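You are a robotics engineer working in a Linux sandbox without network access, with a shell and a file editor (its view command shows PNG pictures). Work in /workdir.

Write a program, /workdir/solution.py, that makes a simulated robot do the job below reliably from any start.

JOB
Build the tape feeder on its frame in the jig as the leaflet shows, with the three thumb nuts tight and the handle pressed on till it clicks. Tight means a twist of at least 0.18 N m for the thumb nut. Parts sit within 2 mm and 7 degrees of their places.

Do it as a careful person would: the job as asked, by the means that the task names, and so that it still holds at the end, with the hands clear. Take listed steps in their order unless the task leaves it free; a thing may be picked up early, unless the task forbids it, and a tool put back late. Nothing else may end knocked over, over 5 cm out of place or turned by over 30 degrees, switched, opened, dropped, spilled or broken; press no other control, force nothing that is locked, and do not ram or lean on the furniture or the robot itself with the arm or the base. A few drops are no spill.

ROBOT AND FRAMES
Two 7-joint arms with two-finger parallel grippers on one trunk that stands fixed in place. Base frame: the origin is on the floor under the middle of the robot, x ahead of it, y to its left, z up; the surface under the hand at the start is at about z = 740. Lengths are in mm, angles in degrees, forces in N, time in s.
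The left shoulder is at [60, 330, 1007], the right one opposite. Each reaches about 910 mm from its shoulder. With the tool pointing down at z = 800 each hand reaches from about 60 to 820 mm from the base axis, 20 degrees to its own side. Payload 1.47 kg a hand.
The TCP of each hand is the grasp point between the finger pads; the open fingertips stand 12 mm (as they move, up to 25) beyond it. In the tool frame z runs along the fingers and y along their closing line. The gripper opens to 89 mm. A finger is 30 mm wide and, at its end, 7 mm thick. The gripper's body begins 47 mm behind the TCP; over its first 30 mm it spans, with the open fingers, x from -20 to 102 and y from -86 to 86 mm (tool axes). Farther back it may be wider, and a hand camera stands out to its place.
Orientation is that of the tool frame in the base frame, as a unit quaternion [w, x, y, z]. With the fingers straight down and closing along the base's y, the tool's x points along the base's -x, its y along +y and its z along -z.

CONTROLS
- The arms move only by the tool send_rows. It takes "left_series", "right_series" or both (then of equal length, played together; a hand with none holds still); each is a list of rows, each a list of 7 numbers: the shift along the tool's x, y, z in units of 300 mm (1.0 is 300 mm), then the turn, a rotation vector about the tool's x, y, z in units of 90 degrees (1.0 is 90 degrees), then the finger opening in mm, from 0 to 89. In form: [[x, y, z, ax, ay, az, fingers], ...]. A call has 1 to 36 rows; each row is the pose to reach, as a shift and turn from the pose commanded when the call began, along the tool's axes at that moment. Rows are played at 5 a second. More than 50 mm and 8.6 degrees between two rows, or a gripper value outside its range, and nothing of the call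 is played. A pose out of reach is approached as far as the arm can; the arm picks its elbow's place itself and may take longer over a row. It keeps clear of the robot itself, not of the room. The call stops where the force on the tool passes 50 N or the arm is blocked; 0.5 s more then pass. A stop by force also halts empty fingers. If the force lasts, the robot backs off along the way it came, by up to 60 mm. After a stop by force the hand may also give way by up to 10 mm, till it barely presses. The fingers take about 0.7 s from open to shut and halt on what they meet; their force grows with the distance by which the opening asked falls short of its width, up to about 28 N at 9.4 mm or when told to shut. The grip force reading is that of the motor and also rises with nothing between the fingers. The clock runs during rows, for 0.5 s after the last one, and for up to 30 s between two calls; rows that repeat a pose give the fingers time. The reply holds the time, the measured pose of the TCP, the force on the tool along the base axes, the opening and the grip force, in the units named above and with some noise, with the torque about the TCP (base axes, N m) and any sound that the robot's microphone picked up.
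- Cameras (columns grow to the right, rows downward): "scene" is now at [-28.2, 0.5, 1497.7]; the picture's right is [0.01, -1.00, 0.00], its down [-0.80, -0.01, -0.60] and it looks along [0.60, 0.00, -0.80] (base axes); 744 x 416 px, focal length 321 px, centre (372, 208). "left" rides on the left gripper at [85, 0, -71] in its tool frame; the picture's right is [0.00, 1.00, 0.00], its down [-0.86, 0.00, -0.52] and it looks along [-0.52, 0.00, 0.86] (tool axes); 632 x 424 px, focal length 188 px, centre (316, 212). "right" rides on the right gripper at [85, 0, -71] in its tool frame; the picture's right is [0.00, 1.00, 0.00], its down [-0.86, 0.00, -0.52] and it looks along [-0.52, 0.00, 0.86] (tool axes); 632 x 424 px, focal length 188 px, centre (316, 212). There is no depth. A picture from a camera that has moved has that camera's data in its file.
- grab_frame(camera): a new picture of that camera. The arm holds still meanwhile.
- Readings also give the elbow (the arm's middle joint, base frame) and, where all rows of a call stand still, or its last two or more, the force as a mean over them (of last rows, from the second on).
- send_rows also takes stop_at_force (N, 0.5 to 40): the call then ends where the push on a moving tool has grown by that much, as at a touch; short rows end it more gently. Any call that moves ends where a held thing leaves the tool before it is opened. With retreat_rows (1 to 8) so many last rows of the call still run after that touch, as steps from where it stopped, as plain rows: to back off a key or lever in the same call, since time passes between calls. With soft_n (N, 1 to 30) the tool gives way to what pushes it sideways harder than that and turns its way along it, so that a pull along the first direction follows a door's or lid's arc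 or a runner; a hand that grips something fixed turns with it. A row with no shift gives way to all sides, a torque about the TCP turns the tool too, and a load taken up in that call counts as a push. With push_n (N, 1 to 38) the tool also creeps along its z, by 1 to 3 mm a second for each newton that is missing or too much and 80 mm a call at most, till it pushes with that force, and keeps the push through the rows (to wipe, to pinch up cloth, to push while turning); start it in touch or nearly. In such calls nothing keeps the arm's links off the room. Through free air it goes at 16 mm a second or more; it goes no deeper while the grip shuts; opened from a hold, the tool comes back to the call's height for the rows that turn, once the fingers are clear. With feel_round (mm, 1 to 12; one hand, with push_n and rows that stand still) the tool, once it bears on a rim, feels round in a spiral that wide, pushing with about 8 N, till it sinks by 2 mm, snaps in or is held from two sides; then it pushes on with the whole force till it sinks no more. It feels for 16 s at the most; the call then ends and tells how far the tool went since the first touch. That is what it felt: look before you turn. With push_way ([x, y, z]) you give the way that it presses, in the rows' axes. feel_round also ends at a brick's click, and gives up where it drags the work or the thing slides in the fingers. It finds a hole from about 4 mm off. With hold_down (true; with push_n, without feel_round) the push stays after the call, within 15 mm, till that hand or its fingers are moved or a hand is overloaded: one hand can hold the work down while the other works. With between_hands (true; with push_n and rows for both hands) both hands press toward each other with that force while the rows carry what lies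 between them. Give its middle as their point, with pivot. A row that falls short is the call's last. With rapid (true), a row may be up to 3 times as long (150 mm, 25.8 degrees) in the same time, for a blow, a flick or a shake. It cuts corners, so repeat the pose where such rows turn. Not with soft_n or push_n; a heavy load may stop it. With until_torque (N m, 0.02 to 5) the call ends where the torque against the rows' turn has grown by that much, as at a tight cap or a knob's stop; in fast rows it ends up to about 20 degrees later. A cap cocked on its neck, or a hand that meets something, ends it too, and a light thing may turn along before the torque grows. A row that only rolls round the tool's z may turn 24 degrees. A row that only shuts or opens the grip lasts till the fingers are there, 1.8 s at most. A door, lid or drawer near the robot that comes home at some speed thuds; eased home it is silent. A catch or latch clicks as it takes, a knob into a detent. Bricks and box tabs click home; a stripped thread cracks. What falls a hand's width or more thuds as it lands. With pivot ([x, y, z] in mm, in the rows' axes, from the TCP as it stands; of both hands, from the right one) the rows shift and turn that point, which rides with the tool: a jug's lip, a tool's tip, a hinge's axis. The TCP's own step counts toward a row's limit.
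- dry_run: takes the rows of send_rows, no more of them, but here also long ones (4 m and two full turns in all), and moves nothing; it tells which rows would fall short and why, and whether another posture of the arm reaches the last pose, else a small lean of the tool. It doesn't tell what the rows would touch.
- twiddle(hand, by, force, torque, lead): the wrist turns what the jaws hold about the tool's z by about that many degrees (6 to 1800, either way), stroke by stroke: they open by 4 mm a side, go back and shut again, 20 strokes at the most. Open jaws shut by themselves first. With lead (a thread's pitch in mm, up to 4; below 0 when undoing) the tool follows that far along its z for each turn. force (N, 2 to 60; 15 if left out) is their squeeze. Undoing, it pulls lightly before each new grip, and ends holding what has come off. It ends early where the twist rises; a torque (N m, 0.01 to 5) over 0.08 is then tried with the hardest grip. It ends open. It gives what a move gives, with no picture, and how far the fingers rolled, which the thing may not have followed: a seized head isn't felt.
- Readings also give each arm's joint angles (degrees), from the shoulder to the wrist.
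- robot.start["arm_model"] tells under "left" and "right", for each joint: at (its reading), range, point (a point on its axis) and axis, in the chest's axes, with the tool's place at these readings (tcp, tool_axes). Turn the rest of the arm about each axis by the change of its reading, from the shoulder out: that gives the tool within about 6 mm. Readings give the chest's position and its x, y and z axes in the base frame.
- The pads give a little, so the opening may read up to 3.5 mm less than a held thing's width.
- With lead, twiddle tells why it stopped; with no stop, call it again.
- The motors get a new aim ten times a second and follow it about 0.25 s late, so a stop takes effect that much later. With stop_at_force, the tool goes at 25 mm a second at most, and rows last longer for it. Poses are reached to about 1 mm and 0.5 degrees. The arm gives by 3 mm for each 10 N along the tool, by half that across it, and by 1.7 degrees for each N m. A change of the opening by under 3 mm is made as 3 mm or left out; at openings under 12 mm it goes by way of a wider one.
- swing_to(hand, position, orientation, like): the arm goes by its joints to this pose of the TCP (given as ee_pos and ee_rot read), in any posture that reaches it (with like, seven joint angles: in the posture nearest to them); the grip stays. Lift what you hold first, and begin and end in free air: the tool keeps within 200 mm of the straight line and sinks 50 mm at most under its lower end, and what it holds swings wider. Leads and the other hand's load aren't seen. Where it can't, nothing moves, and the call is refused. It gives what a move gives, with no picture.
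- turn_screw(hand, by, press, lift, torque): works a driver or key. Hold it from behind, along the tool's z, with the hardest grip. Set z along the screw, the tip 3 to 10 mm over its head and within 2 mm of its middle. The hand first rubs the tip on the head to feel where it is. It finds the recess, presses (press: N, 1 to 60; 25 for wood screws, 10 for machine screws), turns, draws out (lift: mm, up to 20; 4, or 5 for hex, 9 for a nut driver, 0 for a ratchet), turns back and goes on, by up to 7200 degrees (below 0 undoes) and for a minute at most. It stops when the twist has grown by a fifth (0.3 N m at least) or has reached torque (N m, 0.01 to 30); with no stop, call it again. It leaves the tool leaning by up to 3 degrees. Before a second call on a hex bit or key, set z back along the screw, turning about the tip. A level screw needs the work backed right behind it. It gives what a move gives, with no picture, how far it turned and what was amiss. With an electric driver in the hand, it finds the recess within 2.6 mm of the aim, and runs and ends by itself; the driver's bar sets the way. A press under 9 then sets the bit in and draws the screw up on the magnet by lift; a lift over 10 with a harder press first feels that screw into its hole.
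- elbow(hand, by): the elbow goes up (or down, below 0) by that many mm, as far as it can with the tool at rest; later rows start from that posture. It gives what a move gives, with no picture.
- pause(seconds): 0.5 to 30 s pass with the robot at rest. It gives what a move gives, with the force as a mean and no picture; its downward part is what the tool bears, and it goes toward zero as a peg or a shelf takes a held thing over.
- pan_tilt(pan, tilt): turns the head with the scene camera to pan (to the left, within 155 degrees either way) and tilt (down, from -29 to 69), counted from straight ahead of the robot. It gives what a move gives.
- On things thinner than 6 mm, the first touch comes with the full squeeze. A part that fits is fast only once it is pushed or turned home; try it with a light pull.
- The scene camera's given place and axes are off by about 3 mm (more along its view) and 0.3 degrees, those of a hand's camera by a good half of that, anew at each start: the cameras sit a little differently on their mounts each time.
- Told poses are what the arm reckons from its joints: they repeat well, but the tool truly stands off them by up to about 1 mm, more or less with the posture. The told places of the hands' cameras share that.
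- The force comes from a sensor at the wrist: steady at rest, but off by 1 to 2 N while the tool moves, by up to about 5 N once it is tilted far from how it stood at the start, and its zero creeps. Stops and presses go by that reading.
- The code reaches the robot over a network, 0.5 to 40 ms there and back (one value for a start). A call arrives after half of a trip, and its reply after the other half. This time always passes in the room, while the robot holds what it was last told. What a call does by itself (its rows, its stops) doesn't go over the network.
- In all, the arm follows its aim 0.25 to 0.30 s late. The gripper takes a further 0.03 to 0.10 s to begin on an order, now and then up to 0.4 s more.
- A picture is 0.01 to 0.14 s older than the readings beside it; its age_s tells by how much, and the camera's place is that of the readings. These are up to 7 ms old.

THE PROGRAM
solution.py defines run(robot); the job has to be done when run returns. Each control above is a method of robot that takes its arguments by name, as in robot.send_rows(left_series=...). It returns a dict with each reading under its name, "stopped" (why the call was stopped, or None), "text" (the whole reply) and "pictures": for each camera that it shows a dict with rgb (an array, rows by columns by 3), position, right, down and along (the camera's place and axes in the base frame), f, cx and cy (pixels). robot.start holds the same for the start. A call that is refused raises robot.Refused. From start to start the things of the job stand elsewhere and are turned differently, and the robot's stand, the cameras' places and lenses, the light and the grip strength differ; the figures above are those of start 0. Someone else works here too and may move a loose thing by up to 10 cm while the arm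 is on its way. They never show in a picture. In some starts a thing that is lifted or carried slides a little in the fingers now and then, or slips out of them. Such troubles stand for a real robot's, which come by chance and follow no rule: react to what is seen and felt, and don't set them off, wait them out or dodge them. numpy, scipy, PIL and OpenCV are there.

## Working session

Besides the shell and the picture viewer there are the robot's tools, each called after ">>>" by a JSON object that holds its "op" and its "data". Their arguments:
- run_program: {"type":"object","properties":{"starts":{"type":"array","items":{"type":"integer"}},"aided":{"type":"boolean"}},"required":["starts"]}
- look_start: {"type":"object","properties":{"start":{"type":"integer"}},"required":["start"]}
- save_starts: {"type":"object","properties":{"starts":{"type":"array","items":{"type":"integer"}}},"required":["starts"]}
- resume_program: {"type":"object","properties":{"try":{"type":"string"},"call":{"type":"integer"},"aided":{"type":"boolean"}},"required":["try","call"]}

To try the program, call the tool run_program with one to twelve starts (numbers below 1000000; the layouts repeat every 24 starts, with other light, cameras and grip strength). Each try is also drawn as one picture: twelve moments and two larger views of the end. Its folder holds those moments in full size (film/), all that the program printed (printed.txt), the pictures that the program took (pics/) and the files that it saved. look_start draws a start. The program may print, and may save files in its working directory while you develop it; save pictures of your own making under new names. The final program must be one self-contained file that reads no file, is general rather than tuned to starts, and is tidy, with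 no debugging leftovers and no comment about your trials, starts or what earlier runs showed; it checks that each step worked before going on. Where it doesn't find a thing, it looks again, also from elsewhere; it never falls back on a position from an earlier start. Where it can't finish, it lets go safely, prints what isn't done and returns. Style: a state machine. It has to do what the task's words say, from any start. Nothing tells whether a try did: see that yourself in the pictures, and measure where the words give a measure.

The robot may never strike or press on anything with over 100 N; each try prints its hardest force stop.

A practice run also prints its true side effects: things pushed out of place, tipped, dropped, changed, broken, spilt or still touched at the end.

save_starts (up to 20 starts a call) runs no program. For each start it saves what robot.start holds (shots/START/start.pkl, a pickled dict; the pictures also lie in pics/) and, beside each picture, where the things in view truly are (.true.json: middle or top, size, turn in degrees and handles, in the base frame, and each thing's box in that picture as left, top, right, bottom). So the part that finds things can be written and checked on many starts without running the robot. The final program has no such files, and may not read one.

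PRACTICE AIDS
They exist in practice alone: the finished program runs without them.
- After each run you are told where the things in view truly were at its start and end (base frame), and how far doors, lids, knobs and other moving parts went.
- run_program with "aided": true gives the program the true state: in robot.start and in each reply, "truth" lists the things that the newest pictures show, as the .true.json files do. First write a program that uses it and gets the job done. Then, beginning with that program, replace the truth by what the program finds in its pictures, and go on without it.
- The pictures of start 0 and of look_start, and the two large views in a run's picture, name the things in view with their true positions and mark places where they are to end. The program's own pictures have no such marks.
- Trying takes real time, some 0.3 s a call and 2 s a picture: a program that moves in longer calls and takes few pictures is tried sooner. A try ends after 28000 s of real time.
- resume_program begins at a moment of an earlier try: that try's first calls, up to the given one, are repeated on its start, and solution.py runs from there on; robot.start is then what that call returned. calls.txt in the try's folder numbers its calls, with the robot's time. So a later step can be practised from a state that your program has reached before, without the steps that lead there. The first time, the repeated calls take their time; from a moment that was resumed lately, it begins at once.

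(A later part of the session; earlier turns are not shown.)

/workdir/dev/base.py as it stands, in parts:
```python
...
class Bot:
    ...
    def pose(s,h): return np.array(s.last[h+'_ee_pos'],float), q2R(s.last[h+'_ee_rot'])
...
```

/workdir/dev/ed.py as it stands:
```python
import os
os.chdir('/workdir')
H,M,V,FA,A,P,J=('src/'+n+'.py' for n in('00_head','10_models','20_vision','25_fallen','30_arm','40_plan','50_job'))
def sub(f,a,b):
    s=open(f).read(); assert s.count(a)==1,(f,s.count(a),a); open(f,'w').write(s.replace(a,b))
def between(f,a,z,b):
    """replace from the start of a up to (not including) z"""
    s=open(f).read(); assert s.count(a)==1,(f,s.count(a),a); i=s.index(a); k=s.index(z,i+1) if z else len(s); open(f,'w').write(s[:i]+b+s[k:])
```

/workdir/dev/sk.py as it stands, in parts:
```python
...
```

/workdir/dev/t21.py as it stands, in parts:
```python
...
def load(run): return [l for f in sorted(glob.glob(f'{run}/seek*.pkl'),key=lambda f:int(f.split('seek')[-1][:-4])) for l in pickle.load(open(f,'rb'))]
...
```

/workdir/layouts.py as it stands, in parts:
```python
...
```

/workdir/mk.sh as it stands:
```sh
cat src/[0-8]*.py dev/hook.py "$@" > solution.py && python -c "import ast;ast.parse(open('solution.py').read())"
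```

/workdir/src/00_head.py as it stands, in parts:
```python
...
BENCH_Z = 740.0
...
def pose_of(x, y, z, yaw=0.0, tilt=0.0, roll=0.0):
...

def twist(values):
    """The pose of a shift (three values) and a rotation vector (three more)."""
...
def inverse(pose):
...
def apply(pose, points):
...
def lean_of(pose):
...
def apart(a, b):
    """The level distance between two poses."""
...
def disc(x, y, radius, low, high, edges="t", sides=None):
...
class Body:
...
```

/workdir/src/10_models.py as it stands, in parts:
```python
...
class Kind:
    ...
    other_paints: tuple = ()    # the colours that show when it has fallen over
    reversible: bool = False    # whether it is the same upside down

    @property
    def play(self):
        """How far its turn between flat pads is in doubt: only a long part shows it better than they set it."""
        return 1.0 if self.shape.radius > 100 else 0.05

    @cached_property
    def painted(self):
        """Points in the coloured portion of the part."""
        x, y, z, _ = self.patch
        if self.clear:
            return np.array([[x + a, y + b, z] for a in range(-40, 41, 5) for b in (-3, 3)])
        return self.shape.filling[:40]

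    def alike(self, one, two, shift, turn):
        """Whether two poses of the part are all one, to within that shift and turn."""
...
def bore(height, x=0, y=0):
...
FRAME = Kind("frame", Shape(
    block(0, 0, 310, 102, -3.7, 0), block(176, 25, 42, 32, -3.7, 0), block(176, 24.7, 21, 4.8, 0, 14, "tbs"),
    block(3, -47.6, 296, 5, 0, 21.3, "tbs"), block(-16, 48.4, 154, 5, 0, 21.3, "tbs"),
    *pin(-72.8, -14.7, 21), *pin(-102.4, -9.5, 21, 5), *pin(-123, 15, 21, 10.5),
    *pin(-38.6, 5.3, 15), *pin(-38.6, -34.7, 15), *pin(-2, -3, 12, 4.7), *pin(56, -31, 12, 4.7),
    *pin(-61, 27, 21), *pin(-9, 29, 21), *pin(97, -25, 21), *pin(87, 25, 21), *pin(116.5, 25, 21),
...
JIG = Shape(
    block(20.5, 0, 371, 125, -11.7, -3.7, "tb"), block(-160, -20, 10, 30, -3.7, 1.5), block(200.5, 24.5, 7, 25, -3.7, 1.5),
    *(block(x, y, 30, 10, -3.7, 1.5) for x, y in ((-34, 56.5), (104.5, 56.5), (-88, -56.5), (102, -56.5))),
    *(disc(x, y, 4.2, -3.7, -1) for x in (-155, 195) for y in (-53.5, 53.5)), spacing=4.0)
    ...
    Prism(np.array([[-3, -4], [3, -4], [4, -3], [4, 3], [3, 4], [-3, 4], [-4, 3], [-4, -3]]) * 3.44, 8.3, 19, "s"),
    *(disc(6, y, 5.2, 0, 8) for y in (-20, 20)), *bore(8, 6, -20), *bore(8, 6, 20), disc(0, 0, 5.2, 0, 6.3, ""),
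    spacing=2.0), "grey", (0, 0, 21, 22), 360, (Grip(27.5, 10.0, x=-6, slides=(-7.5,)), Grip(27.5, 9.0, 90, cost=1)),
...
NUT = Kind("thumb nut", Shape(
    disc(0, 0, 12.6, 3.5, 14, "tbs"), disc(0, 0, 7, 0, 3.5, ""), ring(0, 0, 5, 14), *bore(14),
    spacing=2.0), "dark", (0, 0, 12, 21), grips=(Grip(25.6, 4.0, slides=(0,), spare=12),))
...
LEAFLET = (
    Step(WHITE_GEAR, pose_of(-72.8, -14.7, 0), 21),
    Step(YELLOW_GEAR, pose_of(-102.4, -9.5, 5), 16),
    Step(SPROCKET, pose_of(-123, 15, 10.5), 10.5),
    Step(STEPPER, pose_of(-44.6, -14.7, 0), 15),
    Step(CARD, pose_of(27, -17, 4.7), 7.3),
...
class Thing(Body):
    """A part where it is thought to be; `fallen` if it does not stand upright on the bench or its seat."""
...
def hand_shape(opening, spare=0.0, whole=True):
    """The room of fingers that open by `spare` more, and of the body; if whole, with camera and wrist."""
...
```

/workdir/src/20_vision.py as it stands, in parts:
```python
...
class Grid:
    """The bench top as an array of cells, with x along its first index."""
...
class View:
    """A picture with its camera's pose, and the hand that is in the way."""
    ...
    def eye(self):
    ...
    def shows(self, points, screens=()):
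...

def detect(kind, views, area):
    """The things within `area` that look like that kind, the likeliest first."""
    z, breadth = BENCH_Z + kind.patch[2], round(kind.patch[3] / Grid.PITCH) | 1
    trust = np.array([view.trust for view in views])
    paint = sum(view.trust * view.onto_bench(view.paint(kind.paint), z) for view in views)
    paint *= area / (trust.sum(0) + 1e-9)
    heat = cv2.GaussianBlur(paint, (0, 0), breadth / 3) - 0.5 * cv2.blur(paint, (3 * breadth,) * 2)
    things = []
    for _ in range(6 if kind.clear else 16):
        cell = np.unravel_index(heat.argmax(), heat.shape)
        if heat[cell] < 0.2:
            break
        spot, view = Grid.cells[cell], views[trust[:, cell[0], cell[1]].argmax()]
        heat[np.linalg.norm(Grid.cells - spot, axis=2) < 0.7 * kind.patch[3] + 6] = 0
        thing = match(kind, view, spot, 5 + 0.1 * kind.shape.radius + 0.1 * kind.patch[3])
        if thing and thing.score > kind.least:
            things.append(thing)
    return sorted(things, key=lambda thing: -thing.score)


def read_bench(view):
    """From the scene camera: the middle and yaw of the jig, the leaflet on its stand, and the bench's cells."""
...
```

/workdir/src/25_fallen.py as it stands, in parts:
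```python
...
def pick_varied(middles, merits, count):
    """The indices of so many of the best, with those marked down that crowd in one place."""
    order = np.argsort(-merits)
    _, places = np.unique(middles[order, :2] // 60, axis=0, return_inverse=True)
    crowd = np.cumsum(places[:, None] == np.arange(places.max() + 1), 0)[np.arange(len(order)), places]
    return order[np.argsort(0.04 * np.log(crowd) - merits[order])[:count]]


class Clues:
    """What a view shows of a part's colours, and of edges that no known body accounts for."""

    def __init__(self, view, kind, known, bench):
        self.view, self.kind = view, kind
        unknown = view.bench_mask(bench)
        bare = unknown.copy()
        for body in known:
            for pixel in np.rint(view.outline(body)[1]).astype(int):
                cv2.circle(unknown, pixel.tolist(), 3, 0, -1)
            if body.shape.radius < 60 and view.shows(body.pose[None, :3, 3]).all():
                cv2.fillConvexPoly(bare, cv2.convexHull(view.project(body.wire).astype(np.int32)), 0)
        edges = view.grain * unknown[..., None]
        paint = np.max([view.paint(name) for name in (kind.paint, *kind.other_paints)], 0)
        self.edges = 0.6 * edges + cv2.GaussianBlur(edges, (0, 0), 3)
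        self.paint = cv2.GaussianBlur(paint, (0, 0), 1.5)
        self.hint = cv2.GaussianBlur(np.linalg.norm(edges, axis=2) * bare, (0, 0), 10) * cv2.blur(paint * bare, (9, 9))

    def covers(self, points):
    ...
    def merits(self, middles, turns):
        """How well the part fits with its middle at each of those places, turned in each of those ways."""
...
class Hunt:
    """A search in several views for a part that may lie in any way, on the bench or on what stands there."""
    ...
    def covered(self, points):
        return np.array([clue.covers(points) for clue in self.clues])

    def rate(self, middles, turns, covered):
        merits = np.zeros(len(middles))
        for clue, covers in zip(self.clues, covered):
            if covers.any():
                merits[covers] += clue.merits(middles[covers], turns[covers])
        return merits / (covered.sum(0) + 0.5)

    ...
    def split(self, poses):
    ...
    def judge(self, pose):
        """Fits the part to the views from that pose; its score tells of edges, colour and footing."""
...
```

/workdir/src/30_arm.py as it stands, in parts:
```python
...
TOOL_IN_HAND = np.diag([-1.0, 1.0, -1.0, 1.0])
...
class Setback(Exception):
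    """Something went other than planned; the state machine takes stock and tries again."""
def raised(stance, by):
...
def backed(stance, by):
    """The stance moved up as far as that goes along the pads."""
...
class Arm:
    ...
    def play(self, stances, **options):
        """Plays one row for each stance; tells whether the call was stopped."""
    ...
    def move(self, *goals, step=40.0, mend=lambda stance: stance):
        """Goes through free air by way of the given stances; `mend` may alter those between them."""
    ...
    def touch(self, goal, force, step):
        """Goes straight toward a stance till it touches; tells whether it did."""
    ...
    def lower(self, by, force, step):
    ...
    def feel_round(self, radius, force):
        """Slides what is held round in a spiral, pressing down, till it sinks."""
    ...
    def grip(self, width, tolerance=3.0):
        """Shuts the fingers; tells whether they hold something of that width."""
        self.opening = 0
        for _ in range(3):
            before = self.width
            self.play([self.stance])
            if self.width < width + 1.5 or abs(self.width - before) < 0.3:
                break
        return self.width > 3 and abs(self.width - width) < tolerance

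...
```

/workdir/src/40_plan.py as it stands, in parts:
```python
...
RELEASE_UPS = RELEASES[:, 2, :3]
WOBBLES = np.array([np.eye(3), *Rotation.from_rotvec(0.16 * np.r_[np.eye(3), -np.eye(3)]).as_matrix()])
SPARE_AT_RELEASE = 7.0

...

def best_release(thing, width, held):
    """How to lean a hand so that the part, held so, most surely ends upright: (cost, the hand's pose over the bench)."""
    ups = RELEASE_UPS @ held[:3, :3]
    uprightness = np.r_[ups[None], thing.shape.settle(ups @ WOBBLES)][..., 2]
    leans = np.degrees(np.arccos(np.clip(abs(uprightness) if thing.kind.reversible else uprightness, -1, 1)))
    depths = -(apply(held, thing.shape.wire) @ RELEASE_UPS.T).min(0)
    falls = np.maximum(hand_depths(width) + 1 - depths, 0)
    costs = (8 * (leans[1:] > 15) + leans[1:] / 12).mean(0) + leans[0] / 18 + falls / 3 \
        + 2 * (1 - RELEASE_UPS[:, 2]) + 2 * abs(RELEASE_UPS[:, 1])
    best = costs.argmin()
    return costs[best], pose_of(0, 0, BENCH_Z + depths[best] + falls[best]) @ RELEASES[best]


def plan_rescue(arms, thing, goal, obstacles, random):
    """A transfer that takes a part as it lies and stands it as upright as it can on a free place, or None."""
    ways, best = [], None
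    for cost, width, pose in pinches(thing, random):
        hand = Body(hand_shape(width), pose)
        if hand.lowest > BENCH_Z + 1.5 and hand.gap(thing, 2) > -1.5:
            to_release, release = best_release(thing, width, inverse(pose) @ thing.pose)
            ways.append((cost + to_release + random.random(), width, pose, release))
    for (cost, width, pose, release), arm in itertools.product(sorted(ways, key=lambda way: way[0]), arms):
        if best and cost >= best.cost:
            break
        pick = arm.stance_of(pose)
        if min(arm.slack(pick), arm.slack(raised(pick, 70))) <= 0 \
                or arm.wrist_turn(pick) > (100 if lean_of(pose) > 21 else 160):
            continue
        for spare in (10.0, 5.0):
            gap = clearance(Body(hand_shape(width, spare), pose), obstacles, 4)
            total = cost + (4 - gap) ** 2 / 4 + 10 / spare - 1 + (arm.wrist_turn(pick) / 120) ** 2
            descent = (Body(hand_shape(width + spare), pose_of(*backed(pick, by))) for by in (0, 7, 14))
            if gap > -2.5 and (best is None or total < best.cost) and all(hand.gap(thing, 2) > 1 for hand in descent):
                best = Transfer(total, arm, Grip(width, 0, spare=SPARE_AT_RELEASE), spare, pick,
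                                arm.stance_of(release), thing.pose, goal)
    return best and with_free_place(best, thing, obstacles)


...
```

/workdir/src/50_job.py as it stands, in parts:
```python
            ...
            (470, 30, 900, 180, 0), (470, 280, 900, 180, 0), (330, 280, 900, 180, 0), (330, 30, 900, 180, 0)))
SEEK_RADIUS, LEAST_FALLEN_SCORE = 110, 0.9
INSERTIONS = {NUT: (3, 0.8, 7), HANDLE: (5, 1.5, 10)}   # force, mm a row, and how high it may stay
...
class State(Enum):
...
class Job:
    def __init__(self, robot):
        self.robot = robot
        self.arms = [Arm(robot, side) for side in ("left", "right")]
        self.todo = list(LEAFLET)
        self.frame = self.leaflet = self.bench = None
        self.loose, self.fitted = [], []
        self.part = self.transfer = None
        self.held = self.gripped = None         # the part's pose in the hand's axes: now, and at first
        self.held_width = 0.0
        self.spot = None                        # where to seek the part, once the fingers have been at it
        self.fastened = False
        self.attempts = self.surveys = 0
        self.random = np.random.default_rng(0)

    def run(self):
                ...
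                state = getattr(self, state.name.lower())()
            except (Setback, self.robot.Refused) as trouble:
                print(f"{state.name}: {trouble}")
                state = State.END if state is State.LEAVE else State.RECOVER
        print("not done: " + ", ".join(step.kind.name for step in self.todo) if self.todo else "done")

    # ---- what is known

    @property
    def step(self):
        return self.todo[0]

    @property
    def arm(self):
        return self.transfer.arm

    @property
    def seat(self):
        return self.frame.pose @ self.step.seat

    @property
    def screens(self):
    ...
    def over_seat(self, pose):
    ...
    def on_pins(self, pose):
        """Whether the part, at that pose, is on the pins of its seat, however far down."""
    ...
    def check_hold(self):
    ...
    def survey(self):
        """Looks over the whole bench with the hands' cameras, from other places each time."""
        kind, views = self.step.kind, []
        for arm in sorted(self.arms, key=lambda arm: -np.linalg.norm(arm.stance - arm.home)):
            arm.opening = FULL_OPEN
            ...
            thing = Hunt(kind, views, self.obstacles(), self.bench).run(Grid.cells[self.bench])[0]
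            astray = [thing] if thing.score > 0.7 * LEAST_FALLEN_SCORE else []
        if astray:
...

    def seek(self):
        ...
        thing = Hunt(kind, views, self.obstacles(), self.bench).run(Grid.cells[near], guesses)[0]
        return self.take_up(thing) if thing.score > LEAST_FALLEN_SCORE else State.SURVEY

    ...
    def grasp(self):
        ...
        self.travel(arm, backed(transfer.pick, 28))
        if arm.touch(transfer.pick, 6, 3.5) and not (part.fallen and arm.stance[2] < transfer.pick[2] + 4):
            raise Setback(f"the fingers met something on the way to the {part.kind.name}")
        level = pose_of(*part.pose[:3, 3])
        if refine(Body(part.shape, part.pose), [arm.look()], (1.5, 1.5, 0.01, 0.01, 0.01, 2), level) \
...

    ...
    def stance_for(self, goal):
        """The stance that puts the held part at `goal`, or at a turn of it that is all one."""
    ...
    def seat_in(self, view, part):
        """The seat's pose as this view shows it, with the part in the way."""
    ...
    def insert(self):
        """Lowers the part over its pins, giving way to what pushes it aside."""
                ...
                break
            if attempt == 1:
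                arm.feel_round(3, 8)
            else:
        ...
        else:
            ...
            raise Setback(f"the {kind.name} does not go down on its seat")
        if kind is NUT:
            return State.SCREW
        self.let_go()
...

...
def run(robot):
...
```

```bash
cd /workdir && ls runs/026_start77 runs/026_start77/pics | tail -8; grep -n -A22 "SETBACK TEST DROP" runs/026_start77/trace.txt | tail -24 | cut -c1-170; grep -n -B12 "SETBACK TEST DROP" runs/026_start77/trace.txt | tail -13 | cut -c1-170
```

```text
736_right.json
736_right.png
739_right.json
739_right.png
742_right.json
742_right.png
744_right.json
744_right.png
--
739:  !! SETBACK TEST DROP (last fit 0.93 z740.0)
740-RECOVER thumb nut
741-  457 t786 3 r  p[659.2 -69.2 828.8] F[0.4 -0.4 -0.7] T[0.08 0.09 -0.02] w6.0/0.0 j7 20.5  
742-  458 t787 2 r  p[659.4 -69.2 830.7] F[0.2 -0.4 -0.5] T[0.08 0.05 -0.02] w6.0/0.1 j7 20.5  
743-SEEK thumb nut
744-  459 t790 10 r  p[659.4 -69.3 830.2] F[0.5 0.0 -0.3] T[0.02 0.10 -0.02] w88.8/0.0 j7 82.1  
745-  460 pic 123 right
746-  461 t793 12 r  p[658.6 -69.2 830.1] F[0.3 -0.3 -0.3] T[0.05 0.07 -0.02] w88.8/0.1 j7 -0.4  
747-  462 pic 124 right
748-  463 t797 12 r  p[659.0 -69.6 829.8] F[0.5 -0.4 -0.3] T[0.07 0.11 -0.02] w88.8/0.1 j7 -83.9  
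749-  464 pic 125 right
750-  located [654 -99 775] lean14 s0.52 ; [655 -99 775] lean16 s0.46 [0.01 0.49 -2.00 0.41]
751-  TRUE [656 -105 784] 0
752-SURVEY thumb nut
753-  465 t808 16 r  p[330.1 -520.4 899.5] F[0.5 -0.4 -0.4] T[0.07 0.09 -0.03] w88.8/0.0 j7 -30.6  
754-  466 pic 126 right
755-  467 t810 5 r  p[470.5 -520.5 899.5] F[0.3 -0.3 -0.3] T[0.05 0.07 -0.02] w88.8/0.1 j7 -25.1  
756-  468 pic 127 right
757-  469 t812 5 r  p[620.7 -500.2 889.5] F[0.2 -0.5 -0.5] T[0.09 0.02 0.01] w88.8/0.0 j7 -29.0  
758-  470 pic 128 right
759-  471 t815 9 r  p[739.8 -279.8 899.8] F[0.6 -0.1 -0.1] T[0.03 0.08 -0.01] w88.8/0.1 j7 4.0  
760-  472 pic 129 right
761-  473 t818 7 r  p[619.9 -280.1 889.9] F[0.3 -0.2 -0.4] T[0.04 0.05 -0.02] w88.8/0.1 j7 3.9  
727-  plan right cost 0.1 w25.6 [633.0 -293.6 769.1 182.5 -0.0 0.0] [658.9 -69.5 805.5 180.2 -0.0 0.0] part [633.0 -293.6] 2.5 score 0.98
728-GRASP thumb nut
729-  449 t773 4 r  p[633.9 -293.1 797.0] F[0.5 -0.4 -0.4] T[0.07 0.10 -0.02] w34.8/0.1 j7 -3.0  
730-  450 t776 9 r {'stop_at_force': 6} p[633.8 -293.3 769.1] F[0.4 -0.3 -0.2] T[0.06 0.09 -0.02] w34.8/0.1 j7 -3.4  
731-  451 pic 121 right
732-  452 t777 1 r  p[633.8 -293.4 769.4] F[0.6 -0.4 -0.1] T[0.05 0.13 -0.03] w26.0/28.3 j7 -3.4  
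733-  453 pic 122 right
734-  held [0.54 -0.15 -29.40 -0.01 -0.36 -180.00] score 0.93 moved [0.29 0.15 -0.00 -0.00 -0.00 0.22]
735-CARRY thumb nut
736-  454 t779 3 r {'stop_at_force': 12} p[633.7 -293.5 780.4] F[0.5 -0.4 -0.6] T[0.08 0.10 -0.02] w26.0/28.2 j7 -3.2  
737-  455 t782 14 r  p[659.2 -69.9 828.7] F[0.3 -0.3 -0.5] T[0.06 0.08 -0.02] w32.4/0.1 j7 20.4  
738-  456 t784 3 r  p[659.2 -69.2 828.8] F[0.4 -0.4 -0.4] T[0.07 0.08 -0.02] w0.0/22.2 j7 20.5  
739:  !! SETBACK TEST DROP (last fit 0.93 z740.0)
```

```bash
cd /workdir && python - <<'E'
import cv2,numpy as np,glob
fs=sorted(glob.glob('runs/026_start77/pics/*.png'),key=lambda f:int(f.split('/')[-1].split('_')[0]))
fs=[f for f in fs if int(f.split('/')[-1].split('_')[0])>=460][:12]
print([f.split('/')[-1] for f in fs])
ims=[cv2.imread(f)[:364] for f in fs]
cv2.imwrite('v1.png',np.vstack([np.hstack(ims[i:i+3]) for i in (0,3,6,9)]))
E
```

```text
['495_right.png', '497_right.png', '500_right.png', '502_right.png', '509_right.png', '512_right.png', '514_right.png', '516_right.png', '518_right.png', '520_right.png', '522_right.png', '524_right.png']
```

```bash
cd /workdir && ls runs/026_start77/pics/*.png | wc -l; ls runs/026_start77/pics/*.png | xargs -n1 basename | tr '\n' ' ' | cut -c1-3000 | tail -c 1700; grep -c " pic " runs/026_start77/trace.txt
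```

```text
187
233_left.png 235_left.png 238_left.png 240_left.png 248_left.png 250_left.png 252_left.png 258_right.png 261_right.png 263_right.png 266_right.png 269_right.png 276_right.png 281_left.png 284_left.png 286_left.png 289_left.png 291_left.png 299_left.png 301_left.png 304_left.png 306_left.png 309_left.png 311_left.png 319_left.png 321_left.png 324_left.png 326_left.png 330_left.png 332_left.png 339_left.png 343_right.png 347_right.png 349_right.png 352_right.png 354_right.png 361_right.png 364_right.png 367_right.png 369_right.png 372_right.png 374_right.png 381_right.png 383_right.png 387_right.png 389_right.png 392_right.png 394_right.png 401_right.png 404_right.png 408_right.png 410_right.png 413_right.png 415_right.png 422_right.png 425_right.png 429_right.png 432_right.png 435_right.png 437_right.png 495_right.png 497_right.png 500_right.png 502_right.png 509_right.png 512_right.png 514_right.png 516_right.png 518_right.png 520_right.png 522_right.png 524_right.png 526_right.png 528_right.png 530_right.png 532_right.png 534_right.png 540_left.png 543_left.png 545_left.png 547_left.png 549_left.png 551_left.png 553_left.png 556_left.png 558_left.png 560_left.png 565_right.png 568_right.png 570_right.png 573_right.png 575_right.png 669_right.png 671_right.png 673_right.png 675_right.png 677_right.png 679_right.png 681_right.png 685_left.png 687_left.png 689_left.png 691_left.png 694_left.png 696_left.png 699_left.png 701_left.png 703_left.png 705_left.png 707_left.png 709_left.png 711_left.png 713_left.png 715_left.png 717_left.png 722_right.png 725_right.png 727_right.png 729_right.png 732_right.png 734_right.png 736_right.png 739_right.png 742_right.png 744_right.png 
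184
```

```bash
cd /workdir && python - <<'E'
import cv2,numpy as np,glob
fs=sorted(glob.glob('runs/026_start77/pics/*.png'),key=lambda f:int(f.split('/')[-1].split('_')[0]))
fs=[f for f in fs if int(f.split('/')[-1].split('_')[0])>=502][:16]
print([f.split('/')[-1] for f in fs])
ims=[cv2.resize(cv2.imread(f)[:340],None,fx=0.78,fy=0.78,interpolation=cv2.INTER_AREA) for f in fs]
cv2.imwrite('v1.png',np.vstack([np.hstack(ims[i:i+4]) for i in (0,4,8,12)]))
E
```

```text
['502_right.png', '509_right.png', '512_right.png', '514_right.png', '516_right.png', '518_right.png', '520_right.png', '522_right.png', '524_right.png', '526_right.png', '528_right.png', '530_right.png', '532_right.png', '534_right.png', '540_left.png', '543_left.png']
```

View /workdir/v1.png

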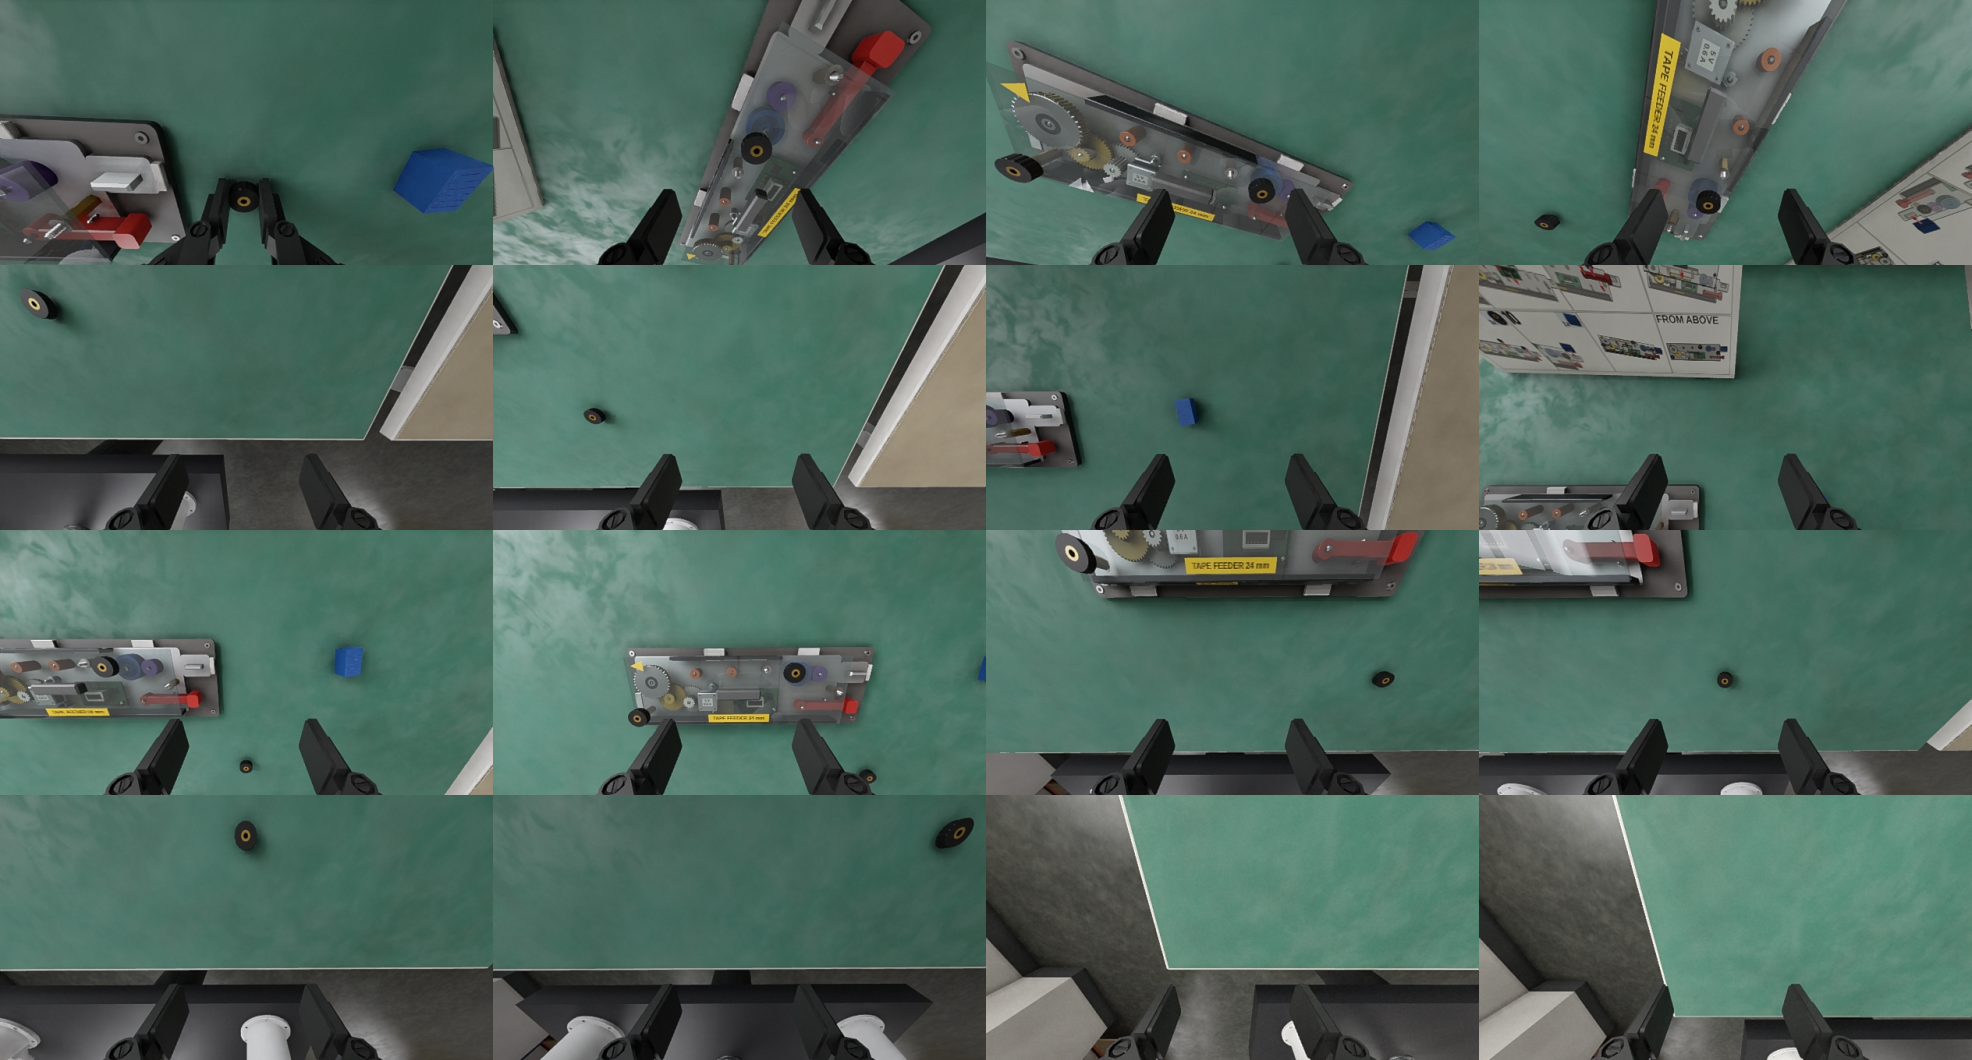

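```bash
cd /workdir && cat runs/026_start77/pics/509_right.json | tr -d ' \n' | cut -c1-700; echo; grep -E "mount" runs/026_start77/trace.txt; cat dev/t21.py; cat dev/t19.py
```

```text
{"position":[692.6,-146.9,901.4],"right":[-0.9168,-0.3993,-0.0025],"down":[-0.3433,0.7848,0.5159],"along":[-0.2041,0.4738,-0.8566],"f":187.8,"cx":316.0,"cy":212.0,"age_s":0.049}

  mount [-1.41 0.91 0.33 0.06 -0.08 0.00] frame [626.10 -31.61 751.70 -0.00 -0.00 -90.07]
  mount [1.36 -0.01 2.79 -0.01 0.11 0.02] frame [626.79 -30.64 751.70 0.00 0.00 -89.81]
# t21.py RUNGLOB... : redo the seeks of aided runs, compare with the truth
from sk import *
import sys
from multiprocessing import Pool
def load(run): return [l for f in sorted(glob.glob(f'{run}/seek*.pkl'),key=lambda f:int(f.split('seek')[-1][:-4])) for l in pickle.load(open(f,'rb'))]
def truth_of(L,i,kind):
    tr=[t for l in L[i:i+3] for t in (l[5]['truth'] or []) if kind.name in t['name']]
    known=[p[:2,3] for n,p in L[i][5]['loose']]+[(L[i][5]['frame']@s.seat)[:2,3] for s in LEAFLET[:L[i][5]['step']] if s.kind is kind]
    tr=[t for t in tr if all(np.linalg.norm(np.array(t['centre'][:2])-k)>5 for k in known)]
    return min(tr,key=lambda t:np.linalg.norm(np.array(t['centre'][:2])-L[i][5]['spot'])) if tr else None
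def job(run):
    L=load(run); I=[i for i,l in enumerate(L) if l[0]=='seek'][::3]; seen={}; out=[]
    for k,i in enumerate(I):
        kind=LEAFLET[L[i][5]['step']].kind; t=truth_of(L,i,kind)
        if not t: continue
        key=(kind.name,round(t['tilt']/15)); seen[key]=seen.get(key,0)+1
        if seen[key]>(4 if t['tilt']>5 else 1): continue
        kind,views,known,cells,seat,bench=seek_case(L,i); t0=time.time()
        R=Hunt(kind,views,known,bench).run(cells); r=R[0]; c=apply(r.pose,(r.shape.box[0]+r.shape.box[1])/2)
        e=np.linalg.norm(c-t['centre']); dl=abs(lean_of(r.pose)-t['tilt']); dl=min(dl,abs(180-lean_of(r.pose)-t['tilt'])) if kind.reversible else dl
        other=[o for o in R if not kind.alike(o.pose,r.pose,5,20) and not(kind.reversible and np.linalg.norm(apply(o.pose,o.shape.middle)-c)<4)]
        out.append(f"{run[5:8]}_{run.split('start')[1]}/{k} {kind.name[:5]} t{t['tilt']} z{t['centre'][2]:.0f} e{e:.1f} dl{dl:.0f} s{r.score:.2f}/{other[0].score if other else 0:.2f}"+(' BAD' if e>3.5 or dl>12 else ''))
    return out
if __name__=='__main__':
    runs=sorted(r for g in sys.argv[1:] for r in glob.glob('runs/'+g+'*'))
    with Pool(2) as p:
        for o in p.imap(job,runs): print(' | '.join(o),flush=True)
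# t19.py RUN [k...] : list the seeks of a run, or redo and draw some
from sk import *
import sys
L=[l for f in sorted(glob.glob(f'runs/{sys.argv[1]}/seek*.pkl'),key=lambda f:int(f.split('seek')[-1][:-4])) for l in pickle.load(open(f,'rb'))]
I=[i for i,l in enumerate(L) if l[0]=='seek'][::3]
if len(sys.argv)<3: print([(k,L[i][5]['n'],LEAFLET[L[i][5]['step']].kind.name[:5]) for k,i in enumerate(I)])
rows=[]
for k in map(int,sys.argv[2:]):
    kind,views,known,cells,seat,bench=seek_case(L,I[k]); t0=time.time()
    R=Hunt(kind,views,known,bench).run(cells); at=apply(R[0].pose,R[0].shape.middle)
    print(k,f'{time.time()-t0:.0f}s',[(round(float(r.score),2),np.round(r.pose[2,:3],1).tolist()) for r in R[:3]],np.round(R[0].parts,2))
    ims=[]
    for v in views:
        h=45; c=np.clip(v.project(at).astype(int)-h,0,[632-2*h,424-2*h]); ims.append(np.vstack([overlay(v,T,3,box=np.r_[c,c+2*h]) for T in ([],R[:1])]))
    rows.append(np.hstack(ims))
if rows: cv2.imwrite('v1.png',(np.vstack([np.hstack((rows+[rows[0]*0])[i:i+2]) for i in range(0,len(rows),2)]) if len(rows)>1 else rows[0])[...,::-1])
```

```bash
cd /workdir && cat dev/sk.py; rm -rf src_bak_026; cp -r src src_bak_026; python - <<'E'
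import sys; sys.path.insert(0,'dev')
from ed import *
# memory
between(FA,'    order = np.argsort(-merits)\n','\n\nclass Clues','''    places = middles[:, :2] // 60 @ [1, 1000]
    order = np.lexsort((-merits, places))
    crowd = 1 + np.arange(len(order)) - np.searchsorted(places[order], places[order])
    return order[np.argsort(0.04 * np.log(crowd) - merits[order])[:count]]


def batches(indices, size=2000):
    return (indices[start:start + size] for start in range(0, len(indices), size))
''')
sub(FA,'''        return np.array([clue.covers(points) for clue in self.clues])
''','''        return np.hstack([[clue.covers(batch) for clue in self.clues] for batch in batches(points)])
''')
sub(FA,'''            if covers.any():
                merits[covers] += clue.merits(middles[covers], turns[covers])
''','''            for batch in batches(np.flatnonzero(covers)):
                merits[batch] += clue.merits(middles[batch], turns[batch])
''')
sub(FA,'''            if body.shape.radius < 60 and view.shows(body.pose[None, :3, 3]).all():
''','''            if isinstance(body, Thing) and body.kind.paints & kind.paints and body.shape.radius < 60 \\
                    and view.shows(body.pose[None, :3, 3]).all():
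''')
sub(FA,'for name in (kind.paint, *kind.other_paints)]','for name in kind.paints]')
sub(M,'''    @cached_property
    def painted(self):''','''    @property
    def paints(self):
        return {self.paint, *self.other_paints}

    @cached_property
    def painted(self):''')
# detect at a level
sub(V,'''def detect(kind, views, area):
    """The things within `area` that look like that kind, the likeliest first."""
    z, breadth = BENCH_Z + kind.patch[2],''','''def detect(kind, views, area, level=BENCH_Z):
    """The things within `area` that look like that kind standing at that level, the likeliest first."""
    z, breadth = level + kind.patch[2],''')
sub(V,'0.1 * kind.patch[3])\n        if thing','0.1 * kind.patch[3], z=level)\n        if thing')
E
sh mk.sh
```

```text
from lib import *
BY={k.name:k for k in KINDS.values()}
def seek_case(L,i,n=3):
    """views, known bodies, kind and cells of the SEEK whose first picture is i"""
    sc=[l for l in L if l[1]=='scene'][-1]; _,leaf,bench=read_bench(View(sc[4])); m=L[i][5]
    F=Thing(FRAME,m['frame']); st=LEAFLET[m['step']]
    known=[F,Body(JIG,F.pose),leaf,*[Thing(s.kind,F.pose@s.seat) for s in LEAFLET[:m['step']]],*[Thing(BY[n],p) for n,p in m['loose']]]
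    views=[View(l[4],l[5]['mount'],Body(hand_shape(round(l[3]),0,False),l[2]),(leaf,)) for l in L[i:i+n]]
    near=bench&(np.linalg.norm(Grid.cells-m['spot'],axis=2)<SEEK_RADIUS+st.kind.shape.radius) if m['spot'] is not None else bench
    return st.kind,views,known,Grid.cells[near],F.pose@st.seat,bench
def show(views,things,at,name='v1.png',h=45):
    ims=[]
    for v in views:
        c=np.clip(v.project(np.array(at,float)).astype(int)-h,0,[632-2*h,424-2*h]); ims.append(overlay(v,things,4,box=np.r_[c,c+2*h]))
    cv2.imwrite(name,np.hstack(ims)[...,::-1])
```

```bash
cd /workdir && cat dev/lib.py | head -30; cat > dev/t24.py <<'E'
from sk import *
import json,tracemalloc
def view_of(f,mount,leaf,width=89):
    p=json.load(open(f+'.json')); p['rgb']=cv2.imread(f+'.png')[...,::-1].copy()
    v=View(p); cam=np.eye(4); cam[:3]=np.array([[0,1,0],[-0.856,0,-0.517],[-0.517,0,0.856],[85,0,-71]]).T
    hand=v.told@inverse(cam)@TOOL_IN_HAND
    return View(p,mount,Body(hand_shape(width,0,False),hand),(leaf,))
d='runs/026_start77/pics/'
sc=sorted(glob.glob(d+'*scene.png'))[-1][:-4]; p=json.load(open(sc+'.json')); p['rgb']=cv2.imread(sc+'.png')[...,::-1].copy()
_,leaf,bench=read_bench(View(p))
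views=[view_of(d+f'{n}_right',twist([1.36,-0.01,2.79,-0.01,0.11,0.02]),leaf) for n in (509,512,514)]
F=Thing(FRAME,pose_of(626.79,-30.64,751.7,-89.81))
known=[F,Body(JIG,F.pose),leaf,*[Thing(s.kind,F.pose@s.seat) for s in LEAFLET[:12]]]
near=bench&(np.linalg.norm(Grid.cells-[659,-69],axis=2)<SEEK_RADIUS+13)
tracemalloc.start()
for seed in range(3):
    t0=time.time(); h=Hunt(NUT,views,known,bench); h.random=np.random.default_rng(seed); R=h.run(Grid.cells[near]); r=R[0]
    print(apply(r.pose,r.shape.middle).round(),round(lean_of(r.pose)),round(r.score,2),np.round(r.parts,2),round(time.time()-t0),tracemalloc.get_traced_memory()[1]>>20)
T=detect(NUT,views,near,751.7+24.7); print([(t.pose[:3,3].round(),round(t.score,2)) for t in T])
r=h.judge(T[0].pose); print(apply(r.pose,r.shape.middle).round(),round(lean_of(r.pose)),round(r.score,2),np.round(r.parts,2))
E
python dev/t24.py
```

```text
import sys,os,glob,pickle,time
os.chdir('/workdir'); sys.path.insert(0,'/workdir'); sys.path.insert(0,'/workdir/dev')
for _f in sorted(glob.glob('/workdir/src/[0-8]*.py')): exec(compile(open(_f).read(),_f,'exec'))
import layouts, geo
np.set_printoptions(precision=2,suppress=True,linewidth=200)
KINDS={'white gear':WHITE_GEAR,'yellow gear':YELLOW_GEAR,'sprocket wheel':SPROCKET,'stepper drive':STEPPER,'guide roller':ROLLER,'peel wheel':PEEL_WHEEL,'pinch wheel':PINCH_WHEEL,'thumb nut':NUT,'feeder handle':HANDLE,'latch lever':LEVER,'feeder control card':CARD,'feeder side cover':COVER}
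def true_things(s):
    T=layouts.things(s%24)
    f=[t for t in T if t['name']=='feeder frame'][0]['centre']
    return Thing(FRAME,pose_of(f[0],f[1]+21,PLATE_Z,-90)),[Thing(KINDS[t['name']],pose_of(*t['centre'][:2],740,t['yaw'])) for t in T if t['name'] in KINDS]
def views_of(run,tag=None,mount=None):
    L=pickle.load(open(f'runs/{run}/log.pkl','rb'))
    return [View(l[4],(mount or {}).get(l[1],np.eye(4)),None if l[2] is None else Body(hand_shape(round(l[3]),0,False),l[2])) for l in L if tag in (None,l[0])]
def overlay(view,bodies,sc=3,pad=20,box=None,screens=()):
    px=[view.outline(b,screens)[1] for b in bodies]; allp=np.concatenate([np.zeros((0,2)),*px])
    if box is None:
        box=np.r_[np.maximum(allp.min(0)-pad,0),allp.max(0)+pad].astype(int) if len(allp) else np.array([0,0,632,340])
    box=np.array(box)
    im=cv2.resize(view.rgb[box[1]:box[3],box[0]:box[2]].astype(np.uint8),None,fx=sc,fy=sc,interpolation=cv2.INTER_CUBIC)
    for p,c in zip(px,[(255,0,255),(0,255,255),(255,255,0)]*9):
        for u,v in (p-box[:2]+.5)*sc-.5: cv2.circle(im,(int(u*16),int(v*16)),14,c,-1,cv2.LINE_AA,4)
    return im
[ 657. -104.  785.] 1 1.34 [0.4  0.52 0.01 0.93] 7 72
[ 657. -104.  785.] 1 1.35 [0.41 0.52 0.03 0.94] 7 83
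[ 657. -104.  785.] 1 1.34 [0.4  0.51 0.01 0.93] 7 83
[]Traceback (most recent call last):
  File "/workdir/dev/t24.py", line 20, in <module>
    r=h.judge(T[0].pose); print(apply(r.pose,r.shape.middle).round(),round(lean_of(r.pose)),round(r.score,2),np.round(r.parts,2))
              ~^^^
IndexError: list index out of range
```

```bash
cd /workdir && cp src_bak_026/20_vision.py src/ && python - <<'E'
import sys; sys.path.insert(0,'dev')
from ed import *
# stepper
sub(M,'''*(disc(6, y, 5.2, 0, 8) for y in (-20, 20)), *bore(8, 6, -20), *bore(8, 6, 20), disc(0, 0, 5.2, 0, 6.3, ""),''','''*(disc(6.5, y, 5.2, 0, 8) for y in (-20, 20)), *bore(8, 6.5, -20), *bore(8, 6.5, 20),
    disc(0, 0, 5.2, 0, 6.3, ""),''')
sub(M,'pose_of(-44.6, -14.7, 0)','pose_of(-45.3, -14.8, 0)')
# grasp
sub(J,'''        if arm.touch(transfer.pick, 6, 3.5) and not (part.fallen and arm.stance[2] < transfer.pick[2] + 4):
            raise Setback(f"the fingers met something on the way to the {part.kind.name}")
''','''        if arm.touch(transfer.pick, 6, 3.5):
            if not part.fallen or arm.stance[2] > transfer.pick[2] + 2:
                raise Setback(f"the fingers met something on the way to the {part.kind.name}")
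            arm.move(backed(arm.stance, 1.5))
''')
sub(A,'''            self.play([self.stance])
            if self.width <''','''            if self.play([self.stance]):
                return False
            if self.width <''')
sub(J,'''        self.spot = None
        if self.arm.lower(-12, 12, 4):
            self.check_hold()
            raise Setback(f"the {self.part.kind.name} is caught")
''','''        caught = self.arm.lower(-12, 12, 4)
        self.check_hold()
        if caught:
            raise Setback(f"the {self.part.kind.name} is caught")
        self.spot = None
''')
# insert
between(J,'''            if attempt == 1:
                arm.feel_round(3, 8)''','''        if kind is NUT:
            return State.SCREW''','''            if attempt == 2:
                arm.feel_round(2.5, 8)
            else:
                aim = self.stance_for(self.seat_in(view, self.part))[:2] + 0.15 * push[:2]
                arm.move(np.r_[aim, raised(arm.stance, 1.5)[2:]])
        else:
            pose = arm.pose @ self.held
            if self.on_pins(pose) and self.over_seat(pose) < self.step.entry - 4:
                self.held = None
            raise Setback(f"the {kind.name} does not go down on its seat")
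''')
E
grep -n "def insert" -A36 src/50_job.py
```

```text
416:    def insert(self):
417-        """Lowers the part over its pins, giving way to what pushes it aside."""
418-        arm, kind = self.arm, self.step.kind
419-        force, pace, enough = INSERTIONS.get(kind, PLAIN_INSERTION)
420-        arm.heard, rest = "", arm.force
421-        for attempt in range(5):
422-            touched = arm.lower(max(0, self.over_seat(arm.aim @ self.held)) + 1.5, force + attempt, pace)
423-            self.check_hold()
424-            push = arm.force - rest
425-            if touched and self.over_seat(arm.pose @ self.held) > enough:
426-                self.track(arm.look())
427-            if not touched or self.over_seat(arm.pose @ self.held) <= enough:
428-                break
429-            if attempt == 2:
430-                arm.feel_round(2.5, 8)
431-            else:
432-                aim = self.stance_for(self.seat_in(view, self.part))[:2] + 0.15 * push[:2]
433-                arm.move(np.r_[aim, raised(arm.stance, 1.5)[2:]])
434-        else:
435-            pose = arm.pose @ self.held
436-            if self.on_pins(pose) and self.over_seat(pose) < self.step.entry - 4:
437-                self.held = None
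438-            raise Setback(f"the {kind.name} does not go down on its seat")
439-        if kind is NUT:
440-            return State.SCREW
441-        self.let_go()
442-        return State.PRESS if kind is HANDLE else State.CHECK
443-
444-    def free_sweep(self, stance):
445-        """The yaws, to either side of a stance's, between which open fingers can roll untouched."""
446-        hand, ends = hand_shape(NUT.grips[0].width, STROKE_SPARE), []
447-        for way in (5, -5):
448-            trials = (stance + [0, 0, 0, turn, 0, 0] for turn in range(way, 18 * way, way))
449-            free = itertools.takewhile(lambda trial: self.arm.wrist_turn(trial) < 135 and clearance(
450-                Body(hand, pose_of(*trial)), self.obstacles()) > 2, trials)
451-            ends.append([stance, *free][-1][3])
452-        return ends
```

```bash
cd /workdir && python - <<'E'
import sys; sys.path.insert(0,'dev')
from ed import *
between(J,'''            if attempt == 2:
                arm.feel_round''','''        if kind is NUT:
            return State.SCREW''','''            if attempt == 1:
                arm.feel_round(3, 8)
                if apart(arm.pose @ self.held, self.seat) > 4:
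                    raise Setback(f"the {kind.name} has slid off its pins")
            else:
                arm.move(arm.stance + [*(0.15 * push[:2]), 0.5, 0, 0, 0])
        else:
            if self.over_seat(arm.pose @ self.held) < self.step.entry - 4:
                self.held = None
            raise Setback(f"the {kind.name} does not go down on its seat")
''')
# thresholds by kind
sub(J,'SEEK_RADIUS, LEAST_FALLEN_SCORE = 110, 0.9','SEEK_RADIUS = 110')
sub(J,'thing.score > 0.7 * LEAST_FALLEN_SCORE','thing.score > 0.7 * kind.least_fallen')
sub(J,'thing.score > LEAST_FALLEN_SCORE','thing.score > kind.least_fallen')
sub(M,'''    @property
    def paints(self):''','''    @property
    def least_fallen(self):
        """The score that it must reach in a search for it, however it lies."""
        return 0.6 if self.clear else 0.9

    @property
    def paints(self):''')
# varied releases
sub(P,'''WOBBLES = np.array([np.eye(3), *Rotation.from_rotvec(0.16 * np.r_[np.eye(3), -np.eye(3)]).as_matrix()])
''','''WOBBLE_AXES = np.r_[np.zeros((1, 3)), np.eye(3), -np.eye(3)]
''')
sub(P,'''def best_release(thing, width, held):
    """How to lean a hand so that the part, held so, most surely ends upright: (cost, the hand's pose over the bench)."""''','''def best_release(thing, width, held, wobbles):
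    """How to lean a hand so that the part ends upright even if it wobbles: (cost, the hand's pose over the bench)."""''')
sub(P,'ups @ WOBBLES','ups @ wobbles')
sub(P,'''    ways, best = [], None
    for cost, width, pose in pinches''','''    ways, best = [], None
    wobbles = Rotation.from_rotvec(random.uniform(12, 26) * WOBBLE_AXES, degrees=True).as_matrix()
    for cost, width, pose in pinches''')
sub(P,'inverse(pose) @ thing.pose)\n            ways','inverse(pose) @ thing.pose, wobbles)\n            ways')
E
cat dev/t13.py; grep -h "side cover" -A0 /dev/null; grep -h -A14 "^SEEK side cover" runs/02[56]*/trace.txt | grep located
```

```text
from lib import *
class R: start=pickle.load(open('shots/0/start.pkl','rb'))
arms=[Arm(R,'left'),Arm(R,'right')]
F,T=true_things(0); rng=np.random.default_rng(1)
for kind in KINDS.values():
  out=[]; S=kind.shape.all_round; seen=[]
  for up in S.settle(Rotation.random(300,0).apply([0,0,1])):
    key=up if kind.period else np.array([np.hypot(*up[:2]),0,up[2]])
    if kind.reversible: key=abs(key)
    key=abs(key)*[1,1,0]+key*[kind is STEPPER or kind is LEVER,0,1]
    if up[2]>0.99 or any(np.linalg.norm(key-s)<0.3 for s in seen): continue
    seen.append(key)
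    p=pose_of(450,330,0,rng.uniform(0,360))@twist([0,0,0,*Rotation.align_vectors([[0,0,1]],[up])[0].as_rotvec(degrees=True)])
    t=Thing(kind,p,True); p[2,3]=BENCH_Z-t.lowest
    t0=time.time(); r=plan_rescue(arms,t,F.pose,[F,Body(JIG,F.pose),*[o for o in T if o.kind is not kind]],rng)
    print(kind.name[:6],np.round(up,1),(f'{r.arm.side[0]} c{r.cost:.0f} w{r.grip.width:.0f} {r.pick[4]:.0f}>{r.drop[4]:.0f},{r.drop[5]:.0f} left{lean_of(r.goal):.0f} rest{np.degrees(np.arccos(S.settle(r.goal[2,:3])[2])):.0f} fall{Body(t.shape,r.goal).lowest-BENCH_Z:.0f}' if r else 'NONE'),f'{time.time()-t0:.0f}s')
  located [663 -21 787] lean6 s0.79 ; [663 -21 787] lean6 s0.76 [0.13 0.52 -1.48 0.55]
  located [664 -23 789] lean9 s1.28 ; [664 -23 789] lean9 s1.27 [0.33 0.59 -1.02 0.79]
  located [462 60 748] lean0 s0.98 ; [462 60 748] lean0 s0.98 [0.07 0.81 -1.20 0.47]
  located [717 -95 754] lean2 s1.29 ; [717 -95 754] lean2 s1.29 [0.23 0.81 -1.39 0.64]
  located [420 35 748] lean0 s0.96 ; [420 35 748] lean0 s0.96 [0.08 0.79 -1.20 0.47]
  located [742 25 748] lean0 s1.46 ; [742 25 748] lean0 s1.46 [0.31 0.83 -1.98 0.73]
  located [780 11 748] lean0 s1.36 ; [780 11 748] lean0 s1.35 [0.28 0.78 -0.93 0.69]
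```

```bash
cd /workdir && python dev/t13.py 2>&1 | paste - - | cut -c1-190
```

```text
white  [ 0.7 -0.3 -0.7] l c11 w42 -15>70,0 left46 rest0 fall0 1s	white  [ 0.  0. -1.] l c22 w42 -29>75,0 left76 rest0 fall11 1s
yellow [-0.  0. -1.] l c17 w44 -28>75,10 left77 rest0 fall0 1s	yellow [-0.8 -0.6 -0. ] l c9 w5 -0>-0,-40 left50 rest0 fall0 1s
sprock [ 0. -0. -1.] l c23 w46 -28>75,0 left77 rest0 fall9 1s	sprock [-1.   0.2  0. ] l c7 w46 6>-30,0 left54 rest0 fall0 1s
steppe [ 0.5 -0.9 -0. ] l c8 w28 -4>70,-10 left19 rest0 fall0 1s	steppe [ 0.  0. -1.] l c26 w28 -24>75,0 left81 rest90 fall-0 1s
steppe [0.5 0.1 0.9] l c4 w28 3>-25,0 left1 rest0 fall0 1s	steppe [ 1. -0. -0.] l c7 w28 -15>75,0 left0 rest0 fall0 1s
steppe [-1.  0.  0.] l c5 w28 -10>75,0 left5 rest0 fall0 0s	steppe [0.6 0.  0.8] l c3 w28 1>-30,0 left6 rest0 fall0 1s
guide  [ 0.6 -0.8  0. ] l c5 w14 -2>75,0 left167 rest180 fall0 0s	guide  [ 0. -0. -1.] l c2 w14 0>-0,0 left180 rest180 fall0 1s
peel w [ 0.6 -0.8 -0. ] l c6 w36 21>-30,0 left39 rest0 fall0 1s	peel w [ 0. -0. -1.] l c24 w36 -29>75,10 left76 rest90 fall3 1s
pinch  [ 0.6 -0.8 -0. ] l c6 w22 -6>60,0 left24 rest0 fall0 0s	pinch  [ 0. -0. -1.] l c2 w22 1>-0,0 left179 rest180 fall0 1s
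thumb  [ 0.7 -0.7  0. ] l c7 w25 9>70,0 left29 rest0 fall0 0s	thumb  [ 0. -0. -1.] l c27 w25 -6>70,-10 left104 rest90 fall0 0s
handle [-0. -1. -0.] l c4 w38 -13>70,0 left7 rest0 fall0 1s	handle [-0. -0. -1.] l c23 w22 -28>75,0 left77 rest90 fall0 1s
handle [ 1. -0. -0.] l c4 w22 -5>70,0 left15 rest0 fall-0 1s	latch  [ 0. -1.  0.] l c8 w14 0>35,50 left40 rest0 fall0 0s
latch  [ 0.1 -0.  -1. ] l c23 w12 -30>75,-10 left79 rest90 fall0 1s	latch  [-1. -0. -0.] l c6 w12 -17>65,0 left8 rest0 fall-0 1s
contro [-0. -0. -1.] l c15 w40 -29>75,0 left76 rest0 fall0 1s	contro [ 0.  -0.6 -0.8] l c8 w70 -9>75,0 left57 rest0 fall-0 1s
side c [-0. -0. -1.] l c34 w60 1>75,0 left106 rest180 fall0 1s	side c [-0. -1. -0.] l c7 w60 19>-30,0 left41 rest0 fall0 1s
```

```bash
cd /workdir && sh mk.sh
```

```text
(no output)
```

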